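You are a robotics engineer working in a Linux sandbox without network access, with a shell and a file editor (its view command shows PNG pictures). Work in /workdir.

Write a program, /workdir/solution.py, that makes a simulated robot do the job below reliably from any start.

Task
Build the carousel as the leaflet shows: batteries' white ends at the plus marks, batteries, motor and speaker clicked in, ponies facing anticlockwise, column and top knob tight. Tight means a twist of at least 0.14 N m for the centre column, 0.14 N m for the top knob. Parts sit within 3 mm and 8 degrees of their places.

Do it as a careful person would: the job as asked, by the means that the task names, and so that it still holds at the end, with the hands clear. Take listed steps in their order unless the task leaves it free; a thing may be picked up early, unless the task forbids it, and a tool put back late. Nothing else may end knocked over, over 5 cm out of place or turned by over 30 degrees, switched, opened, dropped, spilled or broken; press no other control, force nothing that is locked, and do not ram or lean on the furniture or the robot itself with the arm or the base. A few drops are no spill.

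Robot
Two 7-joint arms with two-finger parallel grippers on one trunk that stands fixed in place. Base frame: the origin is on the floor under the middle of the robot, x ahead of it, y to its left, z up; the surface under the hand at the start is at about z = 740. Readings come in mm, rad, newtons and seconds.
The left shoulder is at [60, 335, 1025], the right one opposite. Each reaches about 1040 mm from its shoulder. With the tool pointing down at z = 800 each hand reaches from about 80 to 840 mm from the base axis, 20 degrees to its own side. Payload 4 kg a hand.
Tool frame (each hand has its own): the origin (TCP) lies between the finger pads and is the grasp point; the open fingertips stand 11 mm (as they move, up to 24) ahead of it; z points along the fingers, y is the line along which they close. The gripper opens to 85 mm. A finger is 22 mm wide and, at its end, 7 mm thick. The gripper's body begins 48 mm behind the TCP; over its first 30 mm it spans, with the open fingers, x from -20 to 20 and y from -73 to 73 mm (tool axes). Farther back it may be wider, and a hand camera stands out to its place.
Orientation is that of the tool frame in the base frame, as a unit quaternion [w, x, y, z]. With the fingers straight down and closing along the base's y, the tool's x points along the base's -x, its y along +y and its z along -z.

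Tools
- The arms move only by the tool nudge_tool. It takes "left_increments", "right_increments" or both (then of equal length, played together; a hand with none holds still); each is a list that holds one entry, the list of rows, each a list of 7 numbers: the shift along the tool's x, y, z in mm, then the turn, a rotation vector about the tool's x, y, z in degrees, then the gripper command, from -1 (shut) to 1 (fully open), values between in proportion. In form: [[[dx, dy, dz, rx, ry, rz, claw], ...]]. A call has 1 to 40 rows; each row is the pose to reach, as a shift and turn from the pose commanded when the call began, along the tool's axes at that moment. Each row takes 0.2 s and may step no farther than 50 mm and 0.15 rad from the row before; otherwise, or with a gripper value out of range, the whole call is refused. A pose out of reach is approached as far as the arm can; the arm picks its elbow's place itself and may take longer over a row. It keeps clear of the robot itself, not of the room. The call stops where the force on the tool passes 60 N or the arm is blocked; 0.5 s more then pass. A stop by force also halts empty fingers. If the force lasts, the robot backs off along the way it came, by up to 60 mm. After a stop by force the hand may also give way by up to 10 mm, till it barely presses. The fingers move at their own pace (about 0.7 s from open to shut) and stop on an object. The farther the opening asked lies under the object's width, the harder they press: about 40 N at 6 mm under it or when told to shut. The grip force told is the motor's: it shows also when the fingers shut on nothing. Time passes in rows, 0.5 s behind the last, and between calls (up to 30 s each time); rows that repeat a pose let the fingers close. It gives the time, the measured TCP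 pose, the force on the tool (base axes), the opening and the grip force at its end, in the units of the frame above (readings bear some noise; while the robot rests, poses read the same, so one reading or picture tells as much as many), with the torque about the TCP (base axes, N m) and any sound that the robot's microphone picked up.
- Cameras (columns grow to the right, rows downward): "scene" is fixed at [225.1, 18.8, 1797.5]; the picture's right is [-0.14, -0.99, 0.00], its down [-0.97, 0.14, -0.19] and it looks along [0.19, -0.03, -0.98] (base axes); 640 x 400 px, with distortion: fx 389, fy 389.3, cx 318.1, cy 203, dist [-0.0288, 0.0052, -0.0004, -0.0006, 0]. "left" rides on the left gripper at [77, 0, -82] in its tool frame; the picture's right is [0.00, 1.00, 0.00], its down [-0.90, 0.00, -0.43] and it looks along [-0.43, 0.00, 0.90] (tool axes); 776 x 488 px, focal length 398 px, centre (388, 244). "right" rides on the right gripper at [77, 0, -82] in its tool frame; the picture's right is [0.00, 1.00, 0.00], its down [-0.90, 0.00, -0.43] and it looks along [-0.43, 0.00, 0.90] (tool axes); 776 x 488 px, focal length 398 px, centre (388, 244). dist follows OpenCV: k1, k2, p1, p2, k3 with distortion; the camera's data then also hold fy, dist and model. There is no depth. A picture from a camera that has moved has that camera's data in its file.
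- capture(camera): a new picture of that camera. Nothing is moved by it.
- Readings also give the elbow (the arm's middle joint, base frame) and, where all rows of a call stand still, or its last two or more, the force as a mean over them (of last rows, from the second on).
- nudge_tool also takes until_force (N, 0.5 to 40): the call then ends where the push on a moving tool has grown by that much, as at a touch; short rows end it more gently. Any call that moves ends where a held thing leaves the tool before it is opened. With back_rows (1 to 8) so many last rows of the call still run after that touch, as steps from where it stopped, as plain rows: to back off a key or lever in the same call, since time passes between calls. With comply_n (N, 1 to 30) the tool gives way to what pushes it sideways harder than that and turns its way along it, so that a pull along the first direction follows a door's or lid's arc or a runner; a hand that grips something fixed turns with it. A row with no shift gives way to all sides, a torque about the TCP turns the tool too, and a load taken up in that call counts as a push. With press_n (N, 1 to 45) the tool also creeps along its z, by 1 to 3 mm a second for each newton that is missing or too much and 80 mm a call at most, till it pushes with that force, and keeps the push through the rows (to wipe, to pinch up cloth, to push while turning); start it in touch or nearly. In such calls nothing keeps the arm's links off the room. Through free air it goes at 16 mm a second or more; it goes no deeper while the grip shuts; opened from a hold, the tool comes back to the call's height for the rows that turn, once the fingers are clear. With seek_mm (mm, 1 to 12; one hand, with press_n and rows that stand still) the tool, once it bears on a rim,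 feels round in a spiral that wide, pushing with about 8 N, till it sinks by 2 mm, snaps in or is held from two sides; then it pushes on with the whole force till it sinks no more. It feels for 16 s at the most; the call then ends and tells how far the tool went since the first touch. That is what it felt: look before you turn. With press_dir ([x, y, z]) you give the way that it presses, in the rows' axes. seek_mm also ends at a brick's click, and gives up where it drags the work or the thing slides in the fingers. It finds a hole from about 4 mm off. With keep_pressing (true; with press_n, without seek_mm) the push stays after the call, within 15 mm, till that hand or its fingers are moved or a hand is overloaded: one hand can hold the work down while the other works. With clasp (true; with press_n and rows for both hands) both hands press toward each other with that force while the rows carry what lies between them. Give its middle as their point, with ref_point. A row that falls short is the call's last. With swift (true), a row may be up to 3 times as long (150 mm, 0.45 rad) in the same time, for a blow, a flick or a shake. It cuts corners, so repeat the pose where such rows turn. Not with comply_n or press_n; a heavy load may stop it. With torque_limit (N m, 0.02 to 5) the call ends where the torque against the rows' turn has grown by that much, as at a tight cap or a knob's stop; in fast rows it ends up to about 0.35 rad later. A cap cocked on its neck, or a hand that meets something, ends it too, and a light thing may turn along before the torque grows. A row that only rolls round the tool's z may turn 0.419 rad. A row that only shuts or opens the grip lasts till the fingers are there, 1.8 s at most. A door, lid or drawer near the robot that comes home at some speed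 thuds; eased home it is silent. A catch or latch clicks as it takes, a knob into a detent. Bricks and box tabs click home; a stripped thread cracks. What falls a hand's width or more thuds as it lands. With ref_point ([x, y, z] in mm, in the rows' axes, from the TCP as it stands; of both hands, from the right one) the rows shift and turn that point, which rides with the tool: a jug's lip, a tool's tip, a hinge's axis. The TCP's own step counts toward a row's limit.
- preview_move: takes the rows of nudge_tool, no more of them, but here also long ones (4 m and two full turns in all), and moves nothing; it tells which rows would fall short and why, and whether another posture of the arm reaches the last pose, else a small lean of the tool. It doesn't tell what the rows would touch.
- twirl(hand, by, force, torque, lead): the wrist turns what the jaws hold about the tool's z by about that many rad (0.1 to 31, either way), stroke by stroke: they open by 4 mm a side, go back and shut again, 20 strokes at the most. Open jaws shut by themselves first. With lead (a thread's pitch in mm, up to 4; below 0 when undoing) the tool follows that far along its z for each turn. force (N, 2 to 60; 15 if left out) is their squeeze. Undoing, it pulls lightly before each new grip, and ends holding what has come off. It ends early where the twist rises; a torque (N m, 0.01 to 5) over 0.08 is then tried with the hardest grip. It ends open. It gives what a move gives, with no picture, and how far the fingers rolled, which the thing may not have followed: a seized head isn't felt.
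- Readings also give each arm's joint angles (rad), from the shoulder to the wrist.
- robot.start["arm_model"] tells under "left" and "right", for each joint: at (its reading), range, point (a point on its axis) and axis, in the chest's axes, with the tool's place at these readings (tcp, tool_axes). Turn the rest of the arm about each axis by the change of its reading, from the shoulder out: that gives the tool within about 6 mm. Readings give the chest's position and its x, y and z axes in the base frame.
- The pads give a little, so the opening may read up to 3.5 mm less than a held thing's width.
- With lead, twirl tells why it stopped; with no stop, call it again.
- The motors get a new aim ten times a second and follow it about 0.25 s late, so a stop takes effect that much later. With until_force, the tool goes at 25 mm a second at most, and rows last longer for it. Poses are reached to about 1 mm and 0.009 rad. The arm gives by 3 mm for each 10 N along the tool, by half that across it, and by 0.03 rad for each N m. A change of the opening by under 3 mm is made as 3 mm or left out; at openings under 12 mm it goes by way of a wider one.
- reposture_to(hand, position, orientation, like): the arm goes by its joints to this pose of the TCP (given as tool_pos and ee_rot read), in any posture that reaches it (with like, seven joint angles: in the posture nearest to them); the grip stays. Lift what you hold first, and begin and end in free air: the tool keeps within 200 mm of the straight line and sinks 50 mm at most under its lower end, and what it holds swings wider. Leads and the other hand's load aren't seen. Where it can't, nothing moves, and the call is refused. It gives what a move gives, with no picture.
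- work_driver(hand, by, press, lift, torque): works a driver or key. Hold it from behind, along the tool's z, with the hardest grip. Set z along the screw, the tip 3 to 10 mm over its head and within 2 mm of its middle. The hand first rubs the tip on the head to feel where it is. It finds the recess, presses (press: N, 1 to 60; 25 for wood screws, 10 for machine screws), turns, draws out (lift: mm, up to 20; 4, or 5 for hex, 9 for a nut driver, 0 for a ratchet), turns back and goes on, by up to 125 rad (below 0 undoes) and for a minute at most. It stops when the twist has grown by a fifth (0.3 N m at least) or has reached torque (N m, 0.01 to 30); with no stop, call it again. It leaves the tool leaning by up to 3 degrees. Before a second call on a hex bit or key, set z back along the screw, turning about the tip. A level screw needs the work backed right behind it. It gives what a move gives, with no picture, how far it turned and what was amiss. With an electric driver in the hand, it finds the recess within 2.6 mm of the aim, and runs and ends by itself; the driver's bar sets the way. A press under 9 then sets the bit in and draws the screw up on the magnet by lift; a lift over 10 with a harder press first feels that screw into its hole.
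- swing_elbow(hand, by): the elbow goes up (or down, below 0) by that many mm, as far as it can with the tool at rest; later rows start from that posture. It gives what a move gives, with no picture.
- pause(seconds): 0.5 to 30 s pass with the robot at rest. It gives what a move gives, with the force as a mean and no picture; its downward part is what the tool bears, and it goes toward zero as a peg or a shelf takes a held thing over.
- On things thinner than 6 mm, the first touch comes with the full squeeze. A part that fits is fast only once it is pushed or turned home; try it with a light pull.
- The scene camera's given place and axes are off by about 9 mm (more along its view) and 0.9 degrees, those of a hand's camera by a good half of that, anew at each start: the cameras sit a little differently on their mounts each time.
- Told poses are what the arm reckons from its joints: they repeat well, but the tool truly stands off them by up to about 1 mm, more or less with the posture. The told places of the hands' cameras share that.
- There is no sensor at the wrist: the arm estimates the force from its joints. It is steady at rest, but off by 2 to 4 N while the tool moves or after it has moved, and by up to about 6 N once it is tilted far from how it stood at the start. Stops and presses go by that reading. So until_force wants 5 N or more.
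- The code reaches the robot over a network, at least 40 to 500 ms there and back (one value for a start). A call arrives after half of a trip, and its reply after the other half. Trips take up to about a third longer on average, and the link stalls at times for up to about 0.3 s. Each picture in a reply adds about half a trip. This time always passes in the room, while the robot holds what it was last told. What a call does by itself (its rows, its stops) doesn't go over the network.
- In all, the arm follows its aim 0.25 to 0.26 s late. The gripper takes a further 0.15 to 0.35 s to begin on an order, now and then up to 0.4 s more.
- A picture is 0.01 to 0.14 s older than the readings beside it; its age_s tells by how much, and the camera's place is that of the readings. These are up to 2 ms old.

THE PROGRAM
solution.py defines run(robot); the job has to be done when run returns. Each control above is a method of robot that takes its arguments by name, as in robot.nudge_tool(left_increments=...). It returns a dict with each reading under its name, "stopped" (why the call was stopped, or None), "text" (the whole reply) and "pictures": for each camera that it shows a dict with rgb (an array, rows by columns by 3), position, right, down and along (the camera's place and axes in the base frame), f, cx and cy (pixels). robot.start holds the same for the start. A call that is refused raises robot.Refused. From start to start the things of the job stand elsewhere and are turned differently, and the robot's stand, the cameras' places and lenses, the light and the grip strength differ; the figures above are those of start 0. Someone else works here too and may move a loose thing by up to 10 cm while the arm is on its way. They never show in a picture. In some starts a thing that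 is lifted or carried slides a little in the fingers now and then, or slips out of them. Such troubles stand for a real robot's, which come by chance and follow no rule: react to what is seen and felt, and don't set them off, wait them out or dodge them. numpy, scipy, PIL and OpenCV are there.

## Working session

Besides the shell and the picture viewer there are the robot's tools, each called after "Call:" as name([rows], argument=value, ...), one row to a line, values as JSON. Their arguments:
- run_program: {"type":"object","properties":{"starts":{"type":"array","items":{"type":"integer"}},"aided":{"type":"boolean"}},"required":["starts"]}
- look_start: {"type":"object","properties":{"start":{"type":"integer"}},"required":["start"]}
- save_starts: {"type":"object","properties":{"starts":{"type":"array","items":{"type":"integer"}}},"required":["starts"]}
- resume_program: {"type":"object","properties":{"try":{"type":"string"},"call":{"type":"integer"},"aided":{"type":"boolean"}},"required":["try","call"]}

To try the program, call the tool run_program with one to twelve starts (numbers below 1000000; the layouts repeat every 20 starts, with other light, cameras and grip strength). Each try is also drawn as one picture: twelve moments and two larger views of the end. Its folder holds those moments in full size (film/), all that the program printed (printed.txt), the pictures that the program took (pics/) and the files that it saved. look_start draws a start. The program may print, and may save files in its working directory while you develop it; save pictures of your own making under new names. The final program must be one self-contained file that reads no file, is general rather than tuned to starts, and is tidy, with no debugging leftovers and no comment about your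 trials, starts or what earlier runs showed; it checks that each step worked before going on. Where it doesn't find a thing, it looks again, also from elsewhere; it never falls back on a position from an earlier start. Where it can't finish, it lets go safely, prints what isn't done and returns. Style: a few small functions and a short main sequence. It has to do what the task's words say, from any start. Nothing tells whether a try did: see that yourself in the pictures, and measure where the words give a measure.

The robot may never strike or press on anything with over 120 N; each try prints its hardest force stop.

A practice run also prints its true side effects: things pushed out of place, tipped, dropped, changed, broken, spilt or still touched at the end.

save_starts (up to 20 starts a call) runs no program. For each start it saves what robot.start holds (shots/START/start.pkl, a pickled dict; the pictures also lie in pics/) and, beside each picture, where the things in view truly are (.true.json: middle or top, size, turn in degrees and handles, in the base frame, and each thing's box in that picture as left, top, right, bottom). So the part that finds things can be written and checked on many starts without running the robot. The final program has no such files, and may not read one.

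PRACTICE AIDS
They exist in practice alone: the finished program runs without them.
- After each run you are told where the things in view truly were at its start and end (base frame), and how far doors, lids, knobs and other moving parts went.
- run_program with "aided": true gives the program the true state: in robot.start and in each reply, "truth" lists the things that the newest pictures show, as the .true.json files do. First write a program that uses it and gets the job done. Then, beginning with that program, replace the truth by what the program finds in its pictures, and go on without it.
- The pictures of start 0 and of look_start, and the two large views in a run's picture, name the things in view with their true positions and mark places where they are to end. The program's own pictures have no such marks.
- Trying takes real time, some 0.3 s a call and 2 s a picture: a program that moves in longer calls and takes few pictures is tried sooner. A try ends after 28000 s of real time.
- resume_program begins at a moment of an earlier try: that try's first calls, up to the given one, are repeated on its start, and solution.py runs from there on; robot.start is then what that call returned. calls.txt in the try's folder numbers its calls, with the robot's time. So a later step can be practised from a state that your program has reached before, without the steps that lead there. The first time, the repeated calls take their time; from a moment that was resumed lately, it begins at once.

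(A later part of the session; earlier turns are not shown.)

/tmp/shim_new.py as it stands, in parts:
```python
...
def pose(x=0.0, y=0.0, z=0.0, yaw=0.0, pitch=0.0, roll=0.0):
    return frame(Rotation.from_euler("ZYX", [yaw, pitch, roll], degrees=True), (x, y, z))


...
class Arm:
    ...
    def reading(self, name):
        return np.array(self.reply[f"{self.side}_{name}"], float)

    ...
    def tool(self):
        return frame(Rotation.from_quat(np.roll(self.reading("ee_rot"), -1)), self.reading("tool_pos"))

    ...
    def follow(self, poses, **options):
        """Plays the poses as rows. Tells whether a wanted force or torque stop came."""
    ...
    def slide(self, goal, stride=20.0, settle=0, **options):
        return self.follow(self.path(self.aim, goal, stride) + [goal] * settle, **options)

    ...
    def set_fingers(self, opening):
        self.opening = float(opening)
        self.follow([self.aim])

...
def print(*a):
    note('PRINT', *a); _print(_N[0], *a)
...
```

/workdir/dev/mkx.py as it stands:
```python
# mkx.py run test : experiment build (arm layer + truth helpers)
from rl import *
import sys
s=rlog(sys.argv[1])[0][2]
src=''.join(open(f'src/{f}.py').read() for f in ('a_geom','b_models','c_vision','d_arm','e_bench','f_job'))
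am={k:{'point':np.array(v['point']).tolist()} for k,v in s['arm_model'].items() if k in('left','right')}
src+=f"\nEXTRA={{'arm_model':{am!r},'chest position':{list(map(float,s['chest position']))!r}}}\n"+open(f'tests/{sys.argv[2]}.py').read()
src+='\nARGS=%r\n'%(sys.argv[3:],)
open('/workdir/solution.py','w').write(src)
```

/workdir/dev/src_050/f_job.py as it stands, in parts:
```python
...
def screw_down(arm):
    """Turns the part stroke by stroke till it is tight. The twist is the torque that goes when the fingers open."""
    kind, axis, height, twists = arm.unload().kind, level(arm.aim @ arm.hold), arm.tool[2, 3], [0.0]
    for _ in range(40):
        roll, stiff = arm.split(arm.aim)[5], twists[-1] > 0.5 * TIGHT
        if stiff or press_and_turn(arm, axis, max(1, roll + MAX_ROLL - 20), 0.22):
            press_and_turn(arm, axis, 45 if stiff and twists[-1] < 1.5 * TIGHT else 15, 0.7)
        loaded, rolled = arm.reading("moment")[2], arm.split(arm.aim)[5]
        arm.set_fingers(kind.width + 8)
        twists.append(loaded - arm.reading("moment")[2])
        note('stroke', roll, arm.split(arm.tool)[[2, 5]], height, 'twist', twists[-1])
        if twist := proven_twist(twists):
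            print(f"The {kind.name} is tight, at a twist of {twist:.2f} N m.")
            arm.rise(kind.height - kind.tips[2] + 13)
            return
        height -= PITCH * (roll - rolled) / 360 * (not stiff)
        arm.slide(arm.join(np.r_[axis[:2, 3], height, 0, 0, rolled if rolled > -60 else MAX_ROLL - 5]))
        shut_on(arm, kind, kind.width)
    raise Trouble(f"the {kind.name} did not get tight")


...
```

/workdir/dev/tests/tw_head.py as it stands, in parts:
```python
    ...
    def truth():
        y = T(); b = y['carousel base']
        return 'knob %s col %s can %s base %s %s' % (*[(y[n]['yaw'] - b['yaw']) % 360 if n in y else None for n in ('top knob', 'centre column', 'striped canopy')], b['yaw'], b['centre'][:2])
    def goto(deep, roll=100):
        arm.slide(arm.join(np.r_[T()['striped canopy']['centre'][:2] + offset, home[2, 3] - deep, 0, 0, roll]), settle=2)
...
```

```bash
cd /workdir/dev && cat src/b_models.py
```

```text
# ---------------------------------------------------------------- shapes
# A curve is an array of samples: point, tangent, the way it faces (zero: all ways), radius of a rod round it.
# A solid is the array of the corners of a convex body.

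def curve(points, tangents, facing=0.0, radius=0.0):
    zero = np.zeros_like(points, float)
    return np.c_[points, zero + tangents, zero + facing, zero[:, 0] + radius]


def ring(r, z, n=24, face=0, x=0.0, start=0.5):
    """An anticlockwise circle; with face 1 only its near half counts, with -1 only its far half."""
    a = np.radians(start + np.arange(n) * 360 / n)
    out = np.c_[np.cos(a), np.sin(a), 0 * a]
    return curve(out * r + [x, 0, z], np.cross([0, 0, 1], out), out * face)


def line(a, b, n=4, radius=0.0, facing=0.0):
    a, b = np.array(a, float), np.array(b, float)
    return curve(np.linspace(a, b, n + 2)[1:-1], unit(b - a), facing, radius)


def rod(a, b, radius, n=8):
    """Both outlines of a cylinder."""
    return np.vstack([line(a, b, n, radius), line(b, a, n, radius)])


def ball(radius, z, n):
    """The far half of a sphere's outline."""
    return np.c_[ring(0, z, n, -1)[:, :9], np.full(n, radius)]


def polygon(corners, z, face=0, pitch=2.0):
    corners = np.c_[corners, np.full(len(corners), z)]
    return np.vstack([line(a, b, max(1, int(norm(b - a) / pitch) - 1), facing=face * np.cross(unit(b - a), [0, 0, 1]))
                      for a, b in zip(corners, np.roll(corners, -1, axis=0))])


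def oblong(x0, x1, half, z, face=0, pitch=2.0):
    return polygon([(x0, -half), (x1, -half), (x1, half), (x0, half)], z, face, pitch)


def hexagon(flats, z, start=0):
    return polygon(ring(flats / 3 ** 0.5, z, 6, start=start)[:, :2], z, pitch=1.2)


def patch(xs, ys, zs):
    return curve(np.array(list(product(xs, ys, zs)), float), 0.0)


def spine(*heights):
    return patch([0], [0], heights)


def halo(r, height, n=12):
    """Points that are seen just outside an upright drum."""
    return np.vstack([ring(r, 0, n, 1), ring(r, height, n, -1)])


def upper(*curves):
    """Curves that are seen only from above."""
    samples = np.vstack(curves)
    samples[:, 6:9] = (0, 0, 1)
    return samples


def moved(samples, *poses):
    return np.vstack([np.c_[apply(T, samples[:, :3]), samples[:, 3:6] @ T[:3, :3].T,
                            samples[:, 6:9] @ T[:3, :3].T, samples[:, 9:]] for T in poses])


def drum(r, z0, z1):
    n = max(8, int(r / 2))
    return np.vstack([ring(r, z0, n), ring(r, z1, n)])[:, :3]


def block(x0, x1, half, z0, z1):
    return patch((x0, x1), (-half, half), (z0, z1))[:, :3]


def copies(solid, poses):
    return [apply(T, solid) for T in poses]


# ---------------------------------------------------------------- the kit
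# Colours are told against the blue mat: log(red / green), log(blue / green), log(brightness), then their spreads.

COLOURS = {
    "mat": (0.0, -0.01, -0.15, 0.06, 0.05, 0.4),
    "border": (0.14, -0.11, 0.2, 0.03, 0.025, 0.35),
    "other mat": (-0.04, -0.3, -0.2, 0.06, 0.05, 0.3),
    "teal": (-0.95, -0.08, -0.55, 0.42, 0.08, 0.6),
    "sheen": (-0.15, -0.125, -0.05, 0.15, 0.035, 0.5),
    "white": (0.2, -0.2, 0.4, 0.04, 0.035, 0.35),
    "cream": (0.235, -0.3, 0.45, 0.06, 0.05, 0.35),
    "silver": (0.15, -0.14, 0.3, 0.06, 0.05, 0.35),
    "black": (0.16, -0.15, -0.85, 0.08, 0.07, 0.4),
    "dim": (0.03, -0.04, -1.05, 0.08, 0.06, 0.25),
    "slate": (0.06, -0.14, -0.6, 0.08, 0.035, 0.4),
    "grey": (0.19, -0.2, -0.3, 0.05, 0.05, 0.25),
    "red": (1.15, -0.28, -0.3, 0.33, 0.1, 0.5),
    "green": (-0.2, -0.34, -0.6, 0.12, 0.07, 0.25),
    "yellow": (0.44, -1.15, -0.25, 0.1, 0.35, 0.5),
    "sky": (-0.28, -0.08, 0.05, 0.08, 0.05, 0.4),
    "blue": (-0.2, 0.42, -0.35, 0.17, 0.19, 0.5),
    "brown": (0.57, -0.46, -0.5, 0.14, 0.12, 0.5),
    "dot": (0.8, -0.2, -0.4, 0.24, 0.07, 0.5),
}
TABLE_TOP = "mat|border|other mat"
# How red, green, blue, log(red / green) and log(blue / green) change across an edge.
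CHANGES = {
    "any": (0, 0, 0, 0, 0),
    "lighter": (1, 1, 1, 0, 0),
    "darker": (-1, -1, -1, 0, 0),
    "to red": (0, -1, -1, 0, 0),
    "from red": (0, 1, 1, 0, 0),
    "to teal": (-1, 1, 1, 0, 0),
    "from teal": (1, 0, 0, 0, 0),
    "to brown": (0, 0, 0, 1, 0),
    "to green": (0, 0, 0, 0, -1),
    "to yellow": (0, 0, 0, 0, -1),
    "from yellow": (0, 0, 0, 0, 1),
}
SIXTHS = [pose(yaw=60 * k) for k in range(6)]
BAYS = [pose(y=43), pose(y=-43)]
PLUSES = [pose(21, 63, 4.2), pose(21, -63, 4.2)]


@dataclass(eq=False)
class Kind:
    """What a thing looks like. The first three groups of spots hardly depend on how it is turned."""
    name: str
    spots: list
    solids: list
    edges: np.ndarray = None
    period: int = 0
    grid: float = 2.0
    count: int = 1
    width: float = 0.0
    tips: tuple = ()
    grips: tuple = tuple(range(0, 360, 15))
    leeway: int = 0
    spare_grips: tuple = ()
    shank: int = 0
    core: list = None

    @property
    def radius(self):
        return norm(np.vstack(self.solids)[:, :2], axis=1).max()

    @property
    def height(self):
        return np.vstack(self.solids)[:, 2].max()

    @property
    def squat(self):
        return self.height < self.width


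def edges(*groups):
    """Joins curves, each with the change of colour from its outer (right) side to its inner side."""
    return np.vstack([np.c_[samples, np.tile(unit(CHANGES[change]), (len(samples), 1))] for change, samples in groups])


def plus_outline():
    arm = np.vstack([line((2, -2, 0), (8, -2, 0), 3), line((8, -2, 0), (8, 2, 0), 1), line((8, 2, 0), (2, 2, 0), 3)])
    return moved(arm, *[pose(yaw=90 * k) for k in range(4)])


def cell_end(x):
    """The outline of a battery's end: its upper arc if it faces away, else its lower arc."""
    arc = ring(7, 0, 24, start=7.5)
    return moved(upper(arc[arc[:, 0] > 4]), pose(x, 0, 7, pitch=90), pose(x, 0, 7, pitch=-90))


def flanks(*curves):
    """Curves as they are seen from a pony's right side, and their mirror images for its left side."""
    right = np.vstack(curves)
    right[:, 6:9] = (0, -1, 0)
    return np.vstack([right, right * (1, -1, 1, -1, 1, -1, 1, -1, 1, 1)])


BASE = Kind(
    "base",
    [("teal|sheen", ring(40, 10, 7)), ("teal|sheen", np.vstack([ring(76, 4, 24, 1), ring(74, 24, 24, -1)])),
     ("not teal", halo(84, 26, 24)), ("not teal", moved(patch((-27.4, 27.6), (-3, 3), [18]), *BAYS)),
     ("white|silver", moved(ring(3, 0, 4, start=0), *PLUSES))],
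    [drum(80, 0, 4), drum(6, 0, 44), drum(3, 44, 56), drum(16.7, 0, 9) - (50, 0, 0), block(26, 56, 12, 0, 9),
     *copies(block(18, 29, 10, 0, 17), BAYS), *copies(block(-29, -18, 10, 0, 17), BAYS),
     *copies(block(77, 80, 11, 0, 26), [pose(yaw=a) for a in range(0, 360, 15)])],
    edges(("from teal", moved(plus_outline(), *PLUSES)), ("from teal", hexagon(10, 44, 30)),
          ("from teal", moved(np.vstack([oblong(-28.5, -26.3, 6, 19), oblong(26.5, 28.7, 6, 19)]), *BAYS)),
          ("to teal", ring(80, 25.7, 80, -1)), ("darker", ring(77, 25.7, 80)),
          ("lighter", ring(16.7, 9, x=-50)), ("darker", ring(14.55, 9, x=-50))),
    period=360, grid=5, width=10, tips=(0, 0, 31), grips=(30, 90, 150, 210, 270, 330))
BATTERY = Kind(
    "battery",
    [("green", ring(2, 7, 3)), ("green", ring(5, 7, 6)), ("not green", ring(30, 7, 8)),
     ("green", patch((-22, -14), (-3, 3), [12])), ("green", patch([7.5], (-4, 4), [12.5])),
     ("white", patch((12.5, 21), (-3, 3), [13])),
     ("not green", patch((-20, -5), (-12, 12), [7])), ("not white", patch([17], (-12, 12), [7]))],
    [block(-25, 25, 7, 0, 14)],
    edges(("to green", np.vstack([rod((-26, 0, 7), (11, 0, 7), 7, 12), moved(cell_end(24.8), pose(yaw=180))])),
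          ("lighter", np.vstack([rod((10, 0, 7), (24, 0, 7), 7.1, 5), cell_end(23.45)])),
          ("lighter", moved(ring(7, 0, 30, 1), pose(9.75, 0, 7, pitch=90)))),
    period=360, count=2, width=14, tips=(0, 0, 3), grips=(0, 180),
    spare_grips=((-17, 0, 14), (17, 0, 14), (0, 90, 49)))
SPEAKER = Kind(
    "speaker",
    [("black", ring(7.8, 12, 8)), ("silver", ring(2, 13, 4)), ("silver", ring(11.4, 12, 12)),
     ("not black", halo(20, 12))],
    [drum(14, 0, 12)],
    edges(("darker", np.vstack([ring(14, 11.5, 40, -1), ring(13.85, 0, 24, 1), upper(ring(10.6, 11.9, 32))])),
          ("lighter", upper(ring(12.5, 11.9, 32), ring(5.1, 11.4, 16)))),
    width=28, tips=(0, 0, 6.5),
    core=[("black", ring(5, 6, 6)), ("not black", ring(21, 6, 12)), ("black|dim", ring(12.5, 1.5, 12)),
          ("not mat", ring(12.5, 10.5, 12)), ("not black|dim", upper(ring(11.4, 12, 12), ring(2, 13, 4))),
          ("black|dim", upper(ring(7.8, 12, 8))), ("not black", np.vstack([ring(16, -2, 12), ring(16, 14, 12)]))])
MOTOR = Kind(
    "motor",
    [("dot", ring(0.8, 15, 3)), ("not dot", ring(4.8, 15, 8)), ("not red|cream|yellow", ring(7, 15, 8)),
     ("silver", patch((5, 8, 11), (-4, 4), [15])), ("black", patch([-6], (-1, 1), [14.5])),
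     ("white|silver", patch((21, 23), [0], [8])), ("not white", patch([22], (-7, 7), [8]))],
    [block(-9, 16.3, 6.8, 0, 15), block(-9, 16.3, 10, 3, 12), block(-11.5, 25, 3, 4, 11)],
    edges(("to red", upper(ring(2.75, 15, 16))), ("lighter", upper(oblong(-2.9, 16.2, 6.8, 15))),
          ("any", moved(upper(oblong(-2.9, 16.2, 6.8, 0)), pose(roll=180))),
          ("lighter", rod((19, 0, 7.5), (25, 0, 7.5), 3, 4))),
    period=360, width=20, tips=(3.75, 0, 6), grips=(0, 180), spare_grips=((-9, 0, 20), (9, 0, 20), (3, 90, 36.5)),
    core=[("white", patch((20.5, 22, 23.5), [0], [7.5])), ("not white", ring(7, 7.5, 8, x=22)),
          ("slate", patch((-7, -5), (-6, 0, 6), (4, 11))), ("silver", patch((3, 8, 13), (-2, 2), (5.5, 9.5))),
          ("not mat|teal|green|black", patch((0, 7, 14), (-5, 5), (3, 12))),
          ("not silver", patch([-13], (-5, 5), [7.5]))])
GEAR = Kind(
    "crown gear",
    [("black|grey", ring(2, 15, 4)), ("white", ring(20, 5, 12)), ("not white", halo(29, 5, 16)),
     ("white", ring(7.7, 15, 8))],
    [drum(24.4, 0, 5), drum(9.3, 0, 15)],
    edges(("lighter", ring(24.4, 5, 40, -1)), ("lighter", ring(9.3, 15)), ("darker", hexagon(10.5, 15))),
    period=60, width=18.6, tips=(0, 0, 7))
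TURNTABLE = Kind(
    "turntable",
    [("cream", ring(32, 4, 7)), ("cream", ring(66, 4, 17)), ("not cream", halo(76, 4, 24)),
     ("red", ring(72.5, 4, 24)), ("red", moved(patch([54], (-6.5, 6.5), [11]), *SIXTHS)),
     ("cream", moved(patch([54], (-17, 17), [6]), *SIXTHS))],
    [drum(75, 0, 4.2), drum(13, 0, 16), *copies(block(48, 60, 8, 0, 14), SIXTHS)],
    edges(("to brown", np.vstack([ring(75, 4.2, 80, -1), ring(75, 0, 80, 1)])), ("from red", ring(70, 4.2, 80)),
          ("darker", hexagon(10.5, 16)), ("lighter", ring(13, 16)),
          ("to brown", moved(oblong(48.1, 59.9, 7.9, 14, -1), *SIXTHS)),
          ("to brown", moved(oblong(48.1, 59.9, 7.9, 4.2, 1), *SIXTHS))),
    period=60, grid=4, width=26, tips=(0, 0, 7))
COLUMN = Kind(
    "centre column",
    [("sky|teal", np.vstack([ring(8, z, 6, 1) for z in (25, 45)])), ("yellow", ring(8, 86, 8)),
     ("not yellow", ring(15, 88, 12, -1)), ("not yellow", spine(95, 110)),
     ("not mat", ring(9, 5, 8, 1))],
    [drum(11, 0, 87), drum(3, 87, 123)],
    edges(("to yellow", np.vstack([ring(11, 87, 32, -1), ring(11, 81, 32, 1), ring(11, 0, 32, 1)])),
          ("from yellow", ring(10, 14, 24, 1)), ("to teal", rod((0, 0, 14), (0, 0, 76), 10, 12)),
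          ("any", rod((0, 0, 90), (0, 0, 122), 2.9, 6))),
    width=21, tips=(0, 0, 62), shank=45,
    core=[("yellow", spine(5)), ("sky|teal", spine(25, 45, 65)), ("yellow", ring(7, 85, 6)), ("yellow", ring(7, 3, 6)),
          ("sky|teal", np.vstack([ring(7, 25, 6), ring(7, 65, 6)]))])
PONY = Kind(
    "pony",
    [("yellow", spine(68, 75, 82)), ("blue|yellow", ring(3.7, 49, 8)), ("not yellow", ring(7, 86, 8, -1)),
     ("white", patch((-13, -9), (-3, 3), [47])), ("white", patch((16, 21), (-3, 3), [56])),
     ("brown", patch([-20], [0], [44]))],
    [block(-5, 5, 3, 0, 12), block(-24, 21, 6, 22, 50), block(6, 25, 6, 45, 66), drum(2.5, 12, 84)],
    edges(("to yellow", np.vstack([ring(2.5, 84, 12, -1), rod((0, 0, 50), (0, 0, 85), 2.5)])),
          ("to yellow", oblong(-5, 5, 3, 0, 1, 0.8)),
          ("to yellow", flanks(line((5, -3, 0), (5, -1, 12)), line((-5, -1, 12), (-5, -3, 0)))),
          ("darker", np.vstack([line((4.2, -6, 49), (4.2, 6, 49)), line((-5.35, 6, 49), (-5.35, -6, 49))])),
          ("darker", flanks(line((-5, -6, 40.9), (4, -6, 40.9), 5), moved(ring(0.6, 56.5, 8), pose(16, -6)))),
          ("lighter", flanks(line((-5, 4.15, 47.1), (-17, 4.15, 47.1), 6, 2))),
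          ("to brown", flanks(line((-17, 2, 46.7), (-22, 2, 45), 5), line((-22.3, 2, 44), (-22.3, -2, 44), 3),
                              line((-22.7, -2, 34.8), (-20.3, -2, 34.8), 3)))),
    period=360, count=6, width=5, tips=(0, 0, 68), grips=(90, 270), leeway=45,
    core=[("yellow", spine(6)), ("yellow", spine(14, 20)), ("yellow", spine(66, 74, 82)),
          ("yellow", patch((-3.5, 3.5), [0], (2, 9))), ("not yellow", spine(-5, 38, 44, 89)),
          ("white|grey", np.vstack([patch((-12, 10), [0], (32, 41)), patch((15, 21), [0], [54])])),
          ("blue", patch([0], (-5, 5), [46])),
          ("brown", np.vstack([patch([-21], [0], (38, 44)), patch([8], [0], [56])]))])
CANOPY = Kind(
    "canopy",
    [("red", ring(8, 40, 6)), ("not mat", ring(68, 11, 16)), ("not red", halo(81, 10, 24)),
     ("red", moved(patch((35, 65), (-6, 6), [17]), *[pose(yaw=15) @ T for T in SIXTHS])),
     ("cream", moved(patch((35, 65), (-6, 6), [17]), *[pose(yaw=45) @ T for T in SIXTHS]))],
    [drum(75, 0, 18), drum(50, 10, 28), drum(12, 28, 40)],
    edges(("any", np.vstack([ring(12, 40), ring(75, 10, 60, -1, start=3), ring(75, 0, 60, 1, start=3)])),
          ("darker", ring(3.4, 40, 12)),
          ("to red", moved(line((16, 0, 26.9), (76, 0, 9.7), 9), *SIXTHS)),
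          ("from red", moved(line((16, 0, 26.9), (76, 0, 9.7), 9), *[pose(yaw=30) @ T for T in SIXTHS]))),
    period=60, grid=4, width=24, tips=(0, 0, 30))
COLLAR = Kind(
    "collar",
    [("cream", ring(6.8, 8, 8)), ("not cream", halo(14, 8)), ("not cream", ring(1, 8, 3))],
    [drum(10, 0, 8)],
    edges(("any", np.vstack([ring(9.9, 8, 40), ring(9.9, 0, 40, 1), ring(3.5, 8, 16)]))),
    width=20, tips=(0, 0, 2),
    core=[("cream", ring(3, 4, 6)), ("not cream", ring(16, 4, 12)),
          ("cream", np.vstack([ring(8.5, 1, 12), ring(8.5, 7, 12)])),
          ("not cream", np.vstack([ring(12.5, -2, 12), ring(12.5, 10, 12)]))])
KNOB = Kind(
    "top knob",
    [("yellow", ring(8.5, 10, 8)), ("not yellow", halo(16, 22)), ("yellow", spine(22, 26)),
     *[("yellow", ring(1, z, 3)) for z in (9, 13, 17)]],
    [drum(11, 0, 13), drum(9, 13, 30)],
    edges(("to yellow", np.vstack([ring(10.9, 0, 40, 1), rod((0, 0, 0), (0, 0, 13), 11.1, 5)])),
          ("to yellow", np.vstack([ball(9.4, 16.3, 24), ball(1, 29.2, 8)]))),
    width=22, tips=(0, 0, 3),
    core=[("yellow", ring(3, 11, 3)), ("yellow", ring(9.5, 1, 12)), ("yellow", spine(24, 28)),
          ("not yellow", np.vstack([ring(10, 28, 8), spine(-4, -7)]))])
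CELL_REST = Kind(
    "cell rest",
    [("black", ring(12, 4, 5)), ("black", ring(27, 4, 12)), ("not black", ring(53, 2, 16)),
     ("black", oblong(-31, 31, 26, 4, pitch=10)), ("not black", oblong(-41, 41, 36, 2, pitch=12))],
    [block(-36, 36, 31, 0, 4), *[drum(2, 0, 10) + (x, y, 0) for x in (-29, -11, 11, 29) for y in (-22, 22)]],
    period=180, grid=5)
PONY_STAND = Kind(
    "pony stand",
    [("black|white", ring(15, 5, 5)), ("black|white", ring(34, 5, 12)), ("not black", ring(108, 2, 16)),
     ("black", oblong(-86, 86, 35, 5, pitch=12)), ("not black", oblong(-99, 99, 47, 2, pitch=12))],
    [block(-92, 92, 40, 0, 5), *[block(-8, 8, 6, 0, 14) + (x, y, 0) for x in (-66, 0, 66) for y in (-25, 25)]],
    period=180, grid=6)
LEAFLET = Kind(
    "leaflet",
    [("white", patch([3], [0], [5])), ("mat", patch([-9], [0], [0])), ("not mat", patch((10, 20, 30), [0], [30])),
     ("white", line((3, -215, 5), (3, 215, 5), 24)), ("not white", line((-8, -215, 0), (-8, 215, 0), 24)),
     ("not mat", patch([10], (-200, 200), [20])), ("not white", patch([3], (-222, 222), [5]))],
    [block(x, 270 - x, 212, 0, 2 * x + 30) for x in range(0, 135, 15)], period=360, grid=6)
PARTS = [BASE, TURNTABLE, CANOPY, PONY, COLUMN, GEAR, BATTERY, SPEAKER, KNOB, COLLAR, MOTOR]
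FIXTURES = [LEAFLET, CELL_REST, PONY_STAND]
# Turns that a part's colours do not tell apart.
LOOKALIKES = {GEAR: [pose(yaw=a) for a in (0, 20, 40)], PONY: [pose(yaw=a) for a in range(0, 360, 90)],
              MOTOR: [about((0, 0, 7.5), pose(roll=a)) for a in range(0, 360, 24)]}
# A round rim fits at any turn, so the fit of these parts is begun from several.
SPINS = {GEAR: range(0, 60, 20), TURNTABLE: range(0, 60, 6)}


@dataclass(eq=False)
class Step:
    """A part's seat, told against the part in sight below it (the anchor), and how far above it the way is free."""
    kind: Kind
    anchor: Kind
    seat: np.ndarray
    entry: float
    slack: float
    fastening: str = ""


STEPS = [
    *[Step(BATTERY, BASE, bay @ pose(z=7.8), 15, 5.5, "click") for bay in BAYS],
    Step(SPEAKER, BASE, pose(-50, 0, 4), 9, 3.3, "click"),
    Step(MOTOR, BASE, pose(43.75, 0, 4, yaw=180), 12, 4.5, "click"),
    Step(GEAR, BASE, pose(z=15, yaw=30), 45, 6),
    Step(TURNTABLE, BASE, pose(z=30, yaw=30), 30, 6),
    Step(COLUMN, TURNTABLE, pose(z=16), 14, 7, "screw"),
    *[Step(PONY, TURNTABLE, socket @ pose(54, 0, 4, yaw=90), 14, 5) for socket in SIXTHS],
    Step(CANOPY, TURNTABLE, pose(z=82, yaw=30), 44, 5),
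    Step(COLLAR, CANOPY, pose(z=40), 22, 5),
    Step(KNOB, CANOPY, pose(z=48), 14, 7.5, "screw"),
]
```

```bash
cd /workdir && grep -H "is tight" runs/04[5-9]*/printed.txt runs/050*/printed.txt | sed 's/runs\///; s/\/printed.txt//; s/ is tight, at a twist of//' | paste - - | cut -c1-160; sed -n '395,430p' runs/050_start216/calls.txt | cut -c1-160; cat dev/tests/twist3.py; ls dev/tests
```

```text
048_start105:226 The centre column 0.30 N m.	048_start105:444 The top knob 0.25 N m.
048_start201:248 The centre column 0.24 N m.	048_start201:513 The top knob 0.16 N m.
048_start203:210 The centre column 0.17 N m.	048_start207:194 The centre column 0.26 N m.
048_start207:557 The top knob 0.17 N m.	048_start208:285 The centre column 0.28 N m.
048_start208:479 The top knob 0.23 N m.	048_start209:229 The centre column 0.26 N m.
048_start209:445 The top knob 0.17 N m.	049_start210:The centre column 0.28 N m.
049_start210:The top knob 0.22 N m.	049_start211:The centre column 0.27 N m.
049_start211:The top knob 0.23 N m.	049_start212:The centre column 0.23 N m.
049_start212:The top knob 0.25 N m.	049_start213:The centre column 0.38 N m.
049_start213:The top knob 0.34 N m.	049_start214:The centre column 0.29 N m.
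049_start214:The top knob 0.18 N m.	049_start215:The centre column 0.42 N m.
049_start215:The top knob 0.23 N m.	050_start213:The centre column 0.36 N m.
050_start213:The top knob 0.27 N m.	050_start216:The centre column 0.25 N m.
050_start217:The centre column 0.29 N m.	050_start217:The top knob 0.17 N m.
050_start218:The centre column 0.40 N m.	050_start218:The top knob 0.28 N m.
050_start219:The centre column 0.24 N m.	050_start219:The top knob 0.23 N m.
050_start225:The centre column 0.21 N m.	050_start225:The top knob 0.18 N m.
395 874.0 s nudge_tool
396 881.6 s nudge_tool
397 882.8 s nudge_tool
398 890.9 s nudge_tool
399 892.5 s nudge_tool
400 900.1 s nudge_tool
401 901.2 s nudge_tool
402 911.8 s nudge_tool
403 913.4 s nudge_tool
404 921.1 s nudge_tool
405 922.2 s nudge_tool
406 925.8 s nudge_tool
407 927.1 s nudge_tool
408 928.7 s nudge_tool
409 929.5 s nudge_tool
410 930.6 s nudge_tool
411 935.1 s nudge_tool
412 936.6 s nudge_tool
413 938.2 s nudge_tool
414 944.5 s nudge_tool
415 945.7 s nudge_tool
416 948.4 s nudge_tool
417 950.0 s nudge_tool
418 950.7 s nudge_tool
419 951.9 s nudge_tool
420 954.3 s nudge_tool
421 955.4 s nudge_tool
422 956.5 s nudge_tool
423 957.6 s nudge_tool
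424 964.0 s nudge_tool
425 965.2 s nudge_tool
426 972.8 s nudge_tool
427 974.1 s nudge_tool
428 976.4 s nudge_tool
429 978.0 s nudge_tool
430 979.5 s nudge_tool
np.set_printoptions(precision=2, suppress=True, linewidth=200)
def note(*a, **k): print('   ', *a)
def logged(robot):
    robot.start.update(EXTRA)
    arm = min((Arm(robot, s) for s in ('left', 'right')), key=lambda a: a.tool[2, 3]); arm.opening = 0
    robot.capture(camera=arm.side)
    follow = arm.follow
    def f(poses, **o):
        r = follow(poses, **o)
        y = {t['name']: t for t in arm.reply.get('truth', [])}
        print(len(poses), 'stop' if r else '', arm.split(arm.tool)[[0, 1, 2, 5]], 'w', arm.width, arm.reading('grasp_force'), 'F', arm.reading('contact_force'), 'M', arm.reading('moment')[2],
              *[(n[-4:], y[n]['centre'][:2], y[n]['yaw']) for n in ('carousel base', 'striped canopy', 'top knob', 'centre column') if n in y])
        return r
    arm.follow = f
    return arm
def run(robot):
    arm = logged(robot)
    arm.load, arm.hold = Thing(KNOB if arm.tool[2, 3] > 900 else COLUMN, np.eye(4)), inv(grip_at(KNOB, 0, 0))
    try: screw_down(arm)
    except Trouble as t: print(t)
drag.py
drop.py
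old_drop.py
repost.py
tw_head.py
twist.py
twist2.py
twist3.py
twist4.py
twist5.py
```

```bash
cd /workdir/dev && tail -32 ../runs/052_start216/solution.py | cut -c1-220; grep -h "gripped" ../runs/0[2-4]*/printed.txt 2>/dev/null | head -3; for d in ../runs/0[2-4]*/; do g=$(grep -h "gripped top knob\|gripped centre column" $d/printed.txt 2>/dev/null | awk '{print $NF}' | tr '\n' ' '); t=$(grep -h "is tight" $d/printed.txt | awk '{print $(NF-2)}' | tr '\n' ' '); [ -n "$g" ] && echo "$(basename $d) $g | $t"; done | tail -60
```

```text
    print(list(y)); print(y.get('top knob'))
    offset = home[:2, 3] - y['striped canopy']['centre'][:2]
    arm.slide(pose(z=60) @ home); arm.set_fingers(30); arm.slide(home, 10, settle=2)
    def T(): return {t['name']: t for t in arm.reply['truth']}
    def truth():
        y = T(); b = y['carousel base']
        return 'knob %s col %s can %s base %s %s' % (*[(y[n]['yaw'] - b['yaw']) % 360 if n in y else None for n in ('top knob', 'centre column', 'striped canopy')], b['yaw'], b['centre'][:2])
    def goto(deep, roll=100):
        arm.slide(arm.join(np.r_[T()['striped canopy']['centre'][:2] + offset, home[2, 3] - deep, 0, 0, roll]), settle=2)
    def stroke(press, sweep, deep=0, per=8.3):
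        goto(deep); arm.set_fingers(0); s = pose(z=-press) @ arm.aim; m0 = arm.reading('moment')[2]
        arm.follow([s @ pose(yaw=a) for a in np.r_[0, np.linspace(0, sweep, int(abs(sweep) / per) + 2)]], torque_limit=0.7); m = arm.reading('moment')[2]; f = arm.reading('contact_force')[2]; z = arm.tool[2, 3] - home[2,
        arm.set_fingers(30)
        print(press, sweep, deep, 'z %.1f w %.1f g %.0f M %.2f %.2f twist %.2f F %.1f' % (z, w, g, m0, m, m - arm.reading('moment')[2], f - arm.reading('contact_force')[2]), truth())
    def twirl(deep, **k):
        goto(deep); r = arm.reply = robot.twirl(hand=arm.side, **k); arm.aim = arm.tool
        print(deep, k, [l[:200] for l in r['text'].split('\n') if not l.startswith(('t:', 'left_', 'right_', 'chest'))], truth())
    print(truth())
    print('== as now')
    for k in range(3): stroke(5, 45)
    print('== deep')
    for k in range(3): stroke(3, 45, 6)
    print('== twirl')
    twirl(3, by=0.6, force=60, torque=0.16, lead=1.0)
    twirl(3, by=0.6, force=60, torque=0.25, lead=1.0)
    print('== undo'); stroke(3, -60, 3); stroke(3, -30, 3)
    print('== deep')
    for k in range(3): stroke(3, 45, 6)
    print('== to hub')
    for k in range(3): stroke(6, 45, 8)

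ARGS=[]
239 Trouble: the motor could not be gripped as it is needed.
459 Trouble: the motor could not be gripped as it is needed.
626 Trouble: the motor could not be gripped as it is needed.
```

```bash
cd /workdir/dev && cp tests/tw_head.py tests/twist6.py && cat >> tests/twist6.py <<'EOF'
    print(truth())
    def st(tag): print('      ', tag, 'z %.1f w %.1f' % (arm.tool[2, 3], arm.width), 'F', arm.reading('contact_force'), 'M', arm.reading('moment')[2])
    for op in (30, 26):
        arm.set_fingers(op); goto(0); arm.slide(pose(z=-22) @ arm.aim, 1.5, until_force=6); st('probe %d' % op); goto(0)
    arm.set_fingers(30)
    for deep, press, n in ((3, 5, 3), (5, 5, 3), (8, 4, 3), (8, 7, 3)):
        print('==', deep, press)
        for k in range(n):
            goto(deep); st('at'); arm.set_fingers(0); st('shut'); s = pose(z=-press) @ arm.aim
            arm.follow([s, s], torque_limit=0.7); st('pressed')
            arm.follow([s @ pose(yaw=a) for a in np.linspace(0, 30, 5)[1:]], torque_limit=0.7); st('turned'); m = arm.reading('moment')[2]
            arm.set_fingers(30); st('open')
            print('twist %.2f' % (m - arm.reading('moment')[2]), truth())
EOF
python mkx.py 048_start105 twist6 && echo ok; cat rl.py | head -30
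```

```text
ok
import pickle, glob, numpy as np, cv2, os
np.set_printoptions(precision=2,suppress=True,linewidth=200)
def rlog(run, pics=False):
    L=[]; f=open(f'/workdir/runs/{run}/log.pkl','rb')
    while True:
        try: L.append(pickle.load(f))
        except EOFError: break
    files=sorted(glob.glob(f'/workdir/runs/{run}/pics/*.png'),key=lambda f:int(f.split('/')[-1].split('_')[0]))
    rest=[x for x in files if '/000_' not in x]
    for i,(n,kw,r) in enumerate(L):
        if not isinstance(r,dict): continue
        for c,p in r['pictures'].items():
            p['file']=f'/workdir/runs/{run}/pics/000_{c}.png' if i==0 else (rest.pop(0) if rest else None)
            if pics: p['rgb']=rgb(p)
    return L
def rgb(p): return cv2.imread(p['file'])[:,:,::-1].copy()
def extra(r): return [l for l in r['text'].split('\n') if not l.startswith(('t:','left_','right_','chest')) and 'allow a turn' not in l] if isinstance(r,dict) else r
def show(ims,cols,out='/tmp/a.png'):
    h,w=max(i.shape[0] for i in ims),max(i.shape[1] for i in ims)
    W=np.zeros((h*((len(ims)+cols-1)//cols),w*cols,3),np.uint8)
    for k,i in enumerate(ims): W[h*(k//cols):h*(k//cols)+i.shape[0],w*(k%cols):w*(k%cols)+i.shape[1]]=i
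    cv2.imwrite(out,W[:,:,::-1])
```

Call:
resume_program(try="050_start216", call=425, aided=true)

```text
start 216: the program ran to its end; ended at 1077 s after 77 calls; force stops 0; side effects: none; picture: runs/054_start216/film.png
truly, at the start (base frame, mm): carousel base middle [588.0, 94.0, 768.0], turned -105.0 degrees; crown gear middle [381.0, -200.0, 748.0], turned 165.0 degrees; turntable middle [627.0, 325.0, 748.0], turned -34.0 degrees; pony middle [331.0, 269.0, 787.0], turned -87.0 degrees; pony middle [335.0, 203.0, 787.0], turned -87.0 degrees; pony middle [338.0, 137.0, 787.0], turned -87.0 degrees; pony middle [381.0, 271.0, 787.0], turned -87.0 degrees; pony middle [385.0, 205.0, 787.0], turned -87.0 degrees; pony middle [388.0, 139.0, 787.0], turned -87.0 degrees; striped canopy middle [600.0, -154.0, 760.0], turned -76.0 degrees; collar middle [468.0, -150.0, 744.0], turned 171.0 degrees; battery middle [501.0, -376.0, 747.0], turned 150.0 degrees; battery middle [391.0, -278.0, 747.0], turned 90.0 degrees; carousel motor middle [407.0, -32.0, 747.0], turned 101.0 degrees; speaker middle [443.0, 110.0, 746.0], turned 165.0 degrees; centre column middle [665.0, -296.0, 801.0], turned -95.0 degrees
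truly, at the end (base frame, mm): carousel base middle [569.0, 55.0, 768.0], turned -155.0 degrees; turntable middle [569.0, 55.0, 778.0], turned -95.0 degrees; striped canopy middle [568.0, 55.0, 872.0], turned -101.0 degrees; collar middle [569.0, 55.0, 896.0], turned 146.0 degrees; top knob middle [569.0, 55.0, 915.0], turned 127.0 degrees; cell rest middle [407.0, -95.0, 745.0], turned -90.0 degrees; pony stand middle [359.0, 204.0, 747.0], turned -87.0 degrees; leaflet middle [852.0, -68.0, 873.0], turned -92.0 degrees; green plug middle [527.0, 630.0, 747.0], turned -90.0 degrees
      turned z 919.8 w 21.5 F [-0.8  0.9  3.9] M 0.32
       open z 919.7 w 30.3 F [-0.6  0.9 -0.3] M 0.2
twist 0.12 knob 285.0 col None can 56.0 base -146.0 [579.0, 75.0]
       at z 922.1 w 30.3 F [-0.2  1.3 -1.7] M -0.05
       shut z 923.6 w 21.8 F [ 1.9  1.7 -0.2] M 0.04
       pressed z 922.8 w 21.8 F [3.2 2.2 3.5] M 0.09
       turned z 920.3 w 21.5 F [0.7 1.4 2.9] M 0.16
       open z 920.3 w 30.3 F [-0.5  0.7 -1.4] M 0.06
twist 0.10 knob 284.0 col None can 55.0 base -148.0 [578.0, 72.0]
== 8 4
       at z 918.9 w 30.3 F [ 0.2  2.3 -2.3] M 0.02
       shut z 919.3 w 21.8 F [ 1.7  2.3 -1.3] M 0.06
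       pressed z 919.0 w 21.8 F [3.  1.6 2.7] M 0.08
       turned z 917.7 w 21.5 F [-1.4 -0.2  3.5] M 0.15
       open z 914.8 w 30.3 F [-1.9  0.6 -0.8] M 0.02
twist 0.13 knob 283.0 col None can 55.0 base -149.0 [577.0, 69.0]
       at z 919.2 w 30.3 F [-0.7  1.2 -2.6] M -0.01
       shut z 920.0 w 21.5 F [-0.1  2.6 -0.1] M 0.03
       pressed z 919.3 w 21.5 F [0.9 2.9 4.5] M 0.11
       turned z 918.0 w 21.8 F [-1.5  1.7  3.3] M 0.2
       open z 914.9 w 30.3 F [-1.1  0.2 -0.3] M 0.08
twist 0.12 knob 283.0 col None can 55.0 base -151.0 [575.0, 66.0]
       at z 918.7 w 30.3 F [ 1.6  1.2 -2.5] M 0.05
       shut z 919.4 w 21.5 F [1.2 1.7 0.3] M -0.02
       pressed z 919.0 w 21.5 F [1.7 3.  2.5] M -0.03
       turned z 917.2 w 21.5 F [-1.7 -1.5  2.1] M 0.25
       open z 917.1 w 30.3 F [-1.2 -0.5 -2.1] M 0.1
twist 0.15 knob 282.0 col None can 55.0 base -154.0 [574.0, 61.0]
== 8 7
       at z 919.1 w 30.3 F [ 0.1  1.  -3.9] M 0.04
       shut z 920.1 w 21.5 F [ 0.4  1.3 -1.2] M 0.04
       pressed z 918.9 w 21.5 F [0.4 2.  6.1] M 0.02
       turned z 916.7 w 21.5 F [-0.1 -0.2  5.8] M 0.06
       open z 916.5 w 30.3 F [-1.7 -1.   0. ] M -0.08
twist 0.14 knob 282.0 col None can 54.0 base -154.0 [573.0, 59.0]
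       at z 918.9 w 30.3 F [-1.5  0.1 -1.8] M 0.01
       shut z 919.7 w 21.5 F [ 0.3  1.1 -0.6] M 0.07
       pressed z 919.1 w 21.5 F [1.1 1.9 6.1] M 0.11
       turned z 916.4 w 21.5 F [-1.2 -0.7  7.4] M 0.15
       open z 916.3 w 30.3 F [-2.5 -1.3  1.6] M 0.0
twist 0.15 knob 281.0 col None can 54.0 base -154.0 [571.0, 58.0]
       at z 919.4 w 30.7 F [-1.   3.8 -3.1] M -0.08
       shut z 920.1 w 21.5 F [ 0.7  2.9 -0.8] M 0.01
       pressed z 919.4 w 21.5 F [1.  4.2 7.5] M 0.04
       turned z 916.7 w 21.5 F [-2.  -1.1  4. ] M 0.13
       open z 916.6 w 30.3 F [-1.8 -0.2 -1.6] M 0.02
twist 0.11 knob 282.0 col None can 54.0 base -155.0 [569.0, 55.0]
```

```bash
cd /workdir && head -45 runs/054_start216/printed.txt | cut -c1-200; grep -n "^def run" -A8 runs/052_start216/solution.py | tail -12 | cut -c1-220; head -12 runs/052_start216/calls.txt; tail -3 runs/052_start216/calls.txt
```

```text
z at start 921.5
[586.6  92.2 927. ] {'name': 'top knob', 'centre': [588.0, 97.0, 915.0], 'size': [22.0, 22.0, 30.0], 'yaw': 152.0, 'tilt': 0, 'foot_top_z': [900.0, 930.0]}
knob 286.0 col None can 57.0 base -134.0 [588.0, 97.0]
       probe 30 z 905.3 w 30.3 F [-2.7  0.9  0.9] M 0.09
       probe 26 z 914.2 w 26.6 F [-2.5  2.5  0.6] M 0.19
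== 3 5
       at z 924.3 w 30.3 F [0.7 2.  2.2] M 0.17
       shut z 924.7 w 21.5 F [1.1 1.5 2.2] M 0.14
       pressed z 923.8 w 21.5 F [0.8 2.8 7.4] M 0.13
       turned z 921.7 w 21.5 F [1.2 1.7 2.3] M 0.25
       open z 921.5 w 30.0 F [-1.3  0.  -1.6] M 0.11
twist 0.14 knob 287.0 col None can 57.0 base -140.0 [587.0, 90.0]
       at z 923.0 w 30.0 F [ 0.7  3.3 -3.7] M 0.06
       shut z 924.1 w 21.5 F [ 1.7  3.2 -2.7] M 0.07
       pressed z 923.1 w 21.5 F [0.8 3.1 2.2] M 0.02
       turned z 920.8 w 21.5 F [-2.3 -1.4  2.2] M 0.2
       open z 920.9 w 30.3 F [-1.1  0.8 -2.6] M 0.04
twist 0.16 knob 286.0 col None can 57.0 base -143.0 [585.0, 85.0]
       at z 923.8 w 30.7 F [ 0.6  0.  -2. ] M 0.03
       shut z 924.3 w 21.8 F [ 1.1  0.1 -1.4] M -0.02
       pressed z 923.1 w 21.8 F [0.8 1.8 3.3] M 0.02
       turned z 921.4 w 21.5 F [-2.3  0.3  4.3] M 0.08
       open z 921.3 w 30.7 F [-2.1  0.4 -0.2] M -0.09
twist 0.17 knob 286.0 col None can 56.0 base -144.0 [583.0, 81.0]
== 5 5
       at z 921.8 w 30.7 F [-1.1  1.5 -2.4] M 0.17
       shut z 922.4 w 21.8 F [ 0.1  2.3 -1.9] M 0.15
       pressed z 921.7 w 21.8 F [0.9 2.9 3. ] M 0.12
       turned z 919.6 w 21.5 F [-1.8  1.4  3. ] M 0.19
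       open z 916.4 w 30.3 F [-1.1  0.4 -0.5] M 0.09
twist 0.10 knob 284.0 col None can 55.0 base -144.0 [581.0, 79.0]
       at z 922.1 w 30.7 F [ 0.3  1.8 -2.7] M -0.05
       shut z 922.5 w 21.8 F [-0.1  1.7 -0.3] M 0.06
       pressed z 921.8 w 21.8 F [-0.1  2.5  4.1] M 0.06
       turned z 919.8 w 21.5 F [-0.8  0.9  3.9] M 0.32
       open z 919.7 w 30.3 F [-0.6  0.9 -0.3] M 0.2
twist 0.12 knob 285.0 col None can 56.0 base -146.0 [579.0, 75.0]
       at z 922.1 w 30.3 F [-0.2  1.3 -1.7] M -0.05
       shut z 923.6 w 21.8 F [ 1.9  1.7 -0.2] M 0.04
       pressed z 922.8 w 21.8 F [3.2 2.2 3.5] M 0.09
       turned z 920.3 w 21.5 F [0.7 1.4 2.9] M 0.16
       open z 920.3 w 30.3 F [-0.5  0.7 -1.4] M 0.06
twist 0.10 knob 284.0 col None can 55.0 base -148.0 [578.0, 72.0]
== 8 4
       at z 918.9 w 30.3 F [ 0.2  2.3 -2.3] M 0.02
1699-        print("The carousel is built.")
1700-    except Failure as failure:
--
1709:def run(robot):
1710-    robot.start.update(EXTRA)
1711-    arm = min((Arm(robot, s) for s in ('left', 'right')), key=lambda a: a.tool[2, 3]); arm.set_fingers(30)
1712-    home = arm.aim
1713-    arm.slide(pose(z=60) @ home); arm.set_fingers(80)
1714-    for off in ((0, 0, 0), (30, 0, -30), (-30, 20, -30)):
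1715-        arm.slide(pose(z=60) @ home @ pose(*off), settle=1)
1716-        y = {t['name']: t for t in robot.capture(camera=arm.side)['truth']}
1717-        if 'top knob' in y: break
1 6.9 s nudge_tool
2 12.9 s nudge_tool
3 13.0 s capture
4 15.3 s nudge_tool
5 15.3 s capture
6 18.0 s nudge_tool
7 18.1 s capture
8 20.3 s nudge_tool
9 20.4 s capture
10 22.2 s nudge_tool
11 22.3 s capture
12 26.1 s nudge_tool
491 1102.3 s nudge_tool
492 1105.2 s nudge_tool
493 1106.8 s nudge_tool
```

```bash
cd /workdir/dev && sed -i "s/    offset = home\[:2, 3\] - y\['striped canopy'\]\['centre'\]\[:2\]/    offset = np.array([0.3, 0.6])/" tests/tw_head.py && cp tests/tw_head.py tests/twist6.py && cat >> tests/twist6.py <<'EOF'
    print(truth())
    def st(tag): print('      ', tag, 'z %.1f w %.1f' % (arm.tool[2, 3], arm.width), 'F', arm.reading('contact_force'), 'M', arm.reading('moment')[2])
    for deep, press, n, sweep in ((-11.5, 6, 4, 20), (-11.5, 10, 4, 20), (-11.5, 15, 4, 20), (-11.5, 15, 8, -10), (-11.5, 10, 10, 10)):
        print('==', deep, press, sweep)
        for k in range(n):
            goto(deep); arm.set_fingers(0); s = pose(z=-press) @ arm.aim
            if k < 1: st('shut')
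            arm.follow([s] + [s @ pose(yaw=a) for a in np.linspace(0, sweep, 2 + int(abs(sweep) / 8.3))], torque_limit=0.7); m = arm.reading('moment')[2]
            st('turned')
            arm.slide(pose(z=press) @ s); m1 = arm.reading('moment')[2]
            arm.set_fingers(27)
            print('twist %.2f %.2f' % (m - arm.reading('moment')[2], m1 - arm.reading('moment')[2]), truth())
EOF
python mkx.py 048_start105 twist6 && echo ok
```

```text
ok
```

Call:
resume_program(try="050_start216", call=425, aided=true)

```text
start 216: the program ran to its end; ended at 1182 s after 158 calls; force stops 0; side effects: none; picture: runs/055_start216/film.png
truly, at the start (base frame, mm): carousel base middle [588.0, 94.0, 768.0], turned -105.0 degrees; crown gear middle [381.0, -200.0, 748.0], turned 165.0 degrees; turntable middle [627.0, 325.0, 748.0], turned -34.0 degrees; pony middle [331.0, 269.0, 787.0], turned -87.0 degrees; pony middle [335.0, 203.0, 787.0], turned -87.0 degrees; pony middle [338.0, 137.0, 787.0], turned -87.0 degrees; pony middle [381.0, 271.0, 787.0], turned -87.0 degrees; pony middle [385.0, 205.0, 787.0], turned -87.0 degrees; pony middle [388.0, 139.0, 787.0], turned -87.0 degrees; striped canopy middle [600.0, -154.0, 760.0], turned -76.0 degrees; collar middle [468.0, -150.0, 744.0], turned 171.0 degrees; battery middle [501.0, -376.0, 747.0], turned 150.0 degrees; battery middle [391.0, -278.0, 747.0], turned 90.0 degrees; carousel motor middle [407.0, -32.0, 747.0], turned 101.0 degrees; speaker middle [443.0, 110.0, 746.0], turned 165.0 degrees; centre column middle [665.0, -296.0, 801.0], turned -95.0 degrees
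truly, at the end (base frame, mm): carousel base middle [584.0, 98.0, 768.0], turned -100.0 degrees; turntable middle [584.0, 98.0, 778.0], turned -41.0 degrees; striped canopy middle [583.0, 98.0, 872.0], turned -43.0 degrees; collar middle [584.0, 98.0, 896.0], turned -157.0 degrees; top knob middle [584.0, 98.0, 915.0], turned -145.0 degrees; pony stand middle [359.0, 204.0, 747.0], turned -87.0 degrees; cell rest middle [407.0, -95.0, 745.0], turned -90.0 degrees; green plug middle [527.0, 630.0, 747.0], turned -90.0 degrees; leaflet middle [852.0, -68.0, 873.0], turned -92.0 degrees
 0.23
twist 0.23 -0.05 knob 314.0 col None can 57.0 base -101.0 [584.0, 98.0]
== -11.5 15 -10
       shut z 938.1 w 17.8 F [-0.9 -1.6 -0.8] M 0.09
       turned z 937.9 w 17.8 F [-5.3 -2.9 15.7] M -0.09
twist -0.04 0.10 knob 315.0 col None can 57.0 base -101.0 [584.0, 99.0]
       turned z 938.2 w 17.8 F [-7.1 -3.4 16.9] M 0.01
twist -0.04 0.07 knob 315.0 col None can 57.0 base -101.0 [584.0, 99.0]
       turned z 938.8 w 17.0 F [-4.3 -0.5 15.3] M 0.19
twist 0.12 0.02 knob 315.0 col None can 57.0 base -101.0 [584.0, 99.0]
       turned z 938.7 w 17.0 F [-3.8 -1.6 18.3] M 0.03
twist 0.00 0.05 knob 315.0 col None can 57.0 base -101.0 [585.0, 98.0]
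       turned z 938.1 w 17.0 F [-4.5 -3.3 16.7] M 0.01
twist -0.10 0.04 knob 316.0 col None can 57.0 base -101.0 [585.0, 99.0]
       turned z 938.9 w 17.0 F [-2.1 -2.1 17. ] M 0.03
twist -0.01 0.08 knob 317.0 col None can 58.0 base -102.0 [584.0, 98.0]
       turned z 938.5 w 17.0 F [-5.6 -3.2 16.1] M 0.03
twist -0.09 0.08 knob 317.0 col None can 58.0 base -102.0 [585.0, 98.0]
       turned z 938.4 w 17.0 F [-3.7 -0.7 16.2] M 0.01
twist 0.07 0.03 knob 316.0 col None can 57.0 base -101.0 [585.0, 98.0]
== -11.5 10 10
       shut z 938.7 w 17.0 F [-0.5  1.8 -0.3] M -0.09
       turned z 938.6 w 17.0 F [-2.7 -1.7  9.4] M 0.05
twist -0.01 -0.05 knob 316.0 col None can 57.0 base -101.0 [585.0, 98.0]
       turned z 938.5 w 17.0 F [-0.3  0.7 10.6] M 0.17
twist 0.09 0.02 knob 316.0 col None can 57.0 base -101.0 [584.0, 98.0]
       turned z 938.6 w 17.0 F [-2.7 -2.5 11.6] M 0.19
twist 0.25 -0.05 knob 316.0 col None can 57.0 base -101.0 [584.0, 98.0]
       turned z 938.5 w 17.0 F [-3.1 -3.  11.3] M -0.06
twist 0.05 -0.05 knob 316.0 col None can 57.0 base -101.0 [584.0, 98.0]
       turned z 938.3 w 17.0 F [-3.6 -2.6 10.2] M 0.09
twist 0.11 -0.08 knob 316.0 col None can 57.0 base -101.0 [585.0, 99.0]
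       turned z 939.1 w 17.0 F [-0.9 -0.6 10.7] M 0.18
twist 0.12 0.02 knob 315.0 col None can 57.0 base -101.0 [584.0, 99.0]
       turned z 938.3 w 17.0 F [-4.5 -3.9 10.5] M 0.05
twist 0.02 -0.06 knob 316.0 col None can 57.0 base -101.0 [584.0, 99.0]
       turned z 938.1 w 17.0 F [-3.9 -2.8 11.7] M 0.08
twist -0.03 -0.06 knob 316.0 col None can 57.0 base -101.0 [584.0, 99.0]
       turned z 939.2 w 17.0 F [-2.  -1.8 11.9] M 0.11
twist 0.05 -0.06 knob 316.0 col None can 57.0 base -101.0 [584.0, 99.0]
       turned z 938.4 w 17.0 F [-2.6 -0.5 11. ] M 0.14
twist 0.13 0.01 knob 315.0 col None can 57.0 base -100.0 [584.0, 98.0]
```

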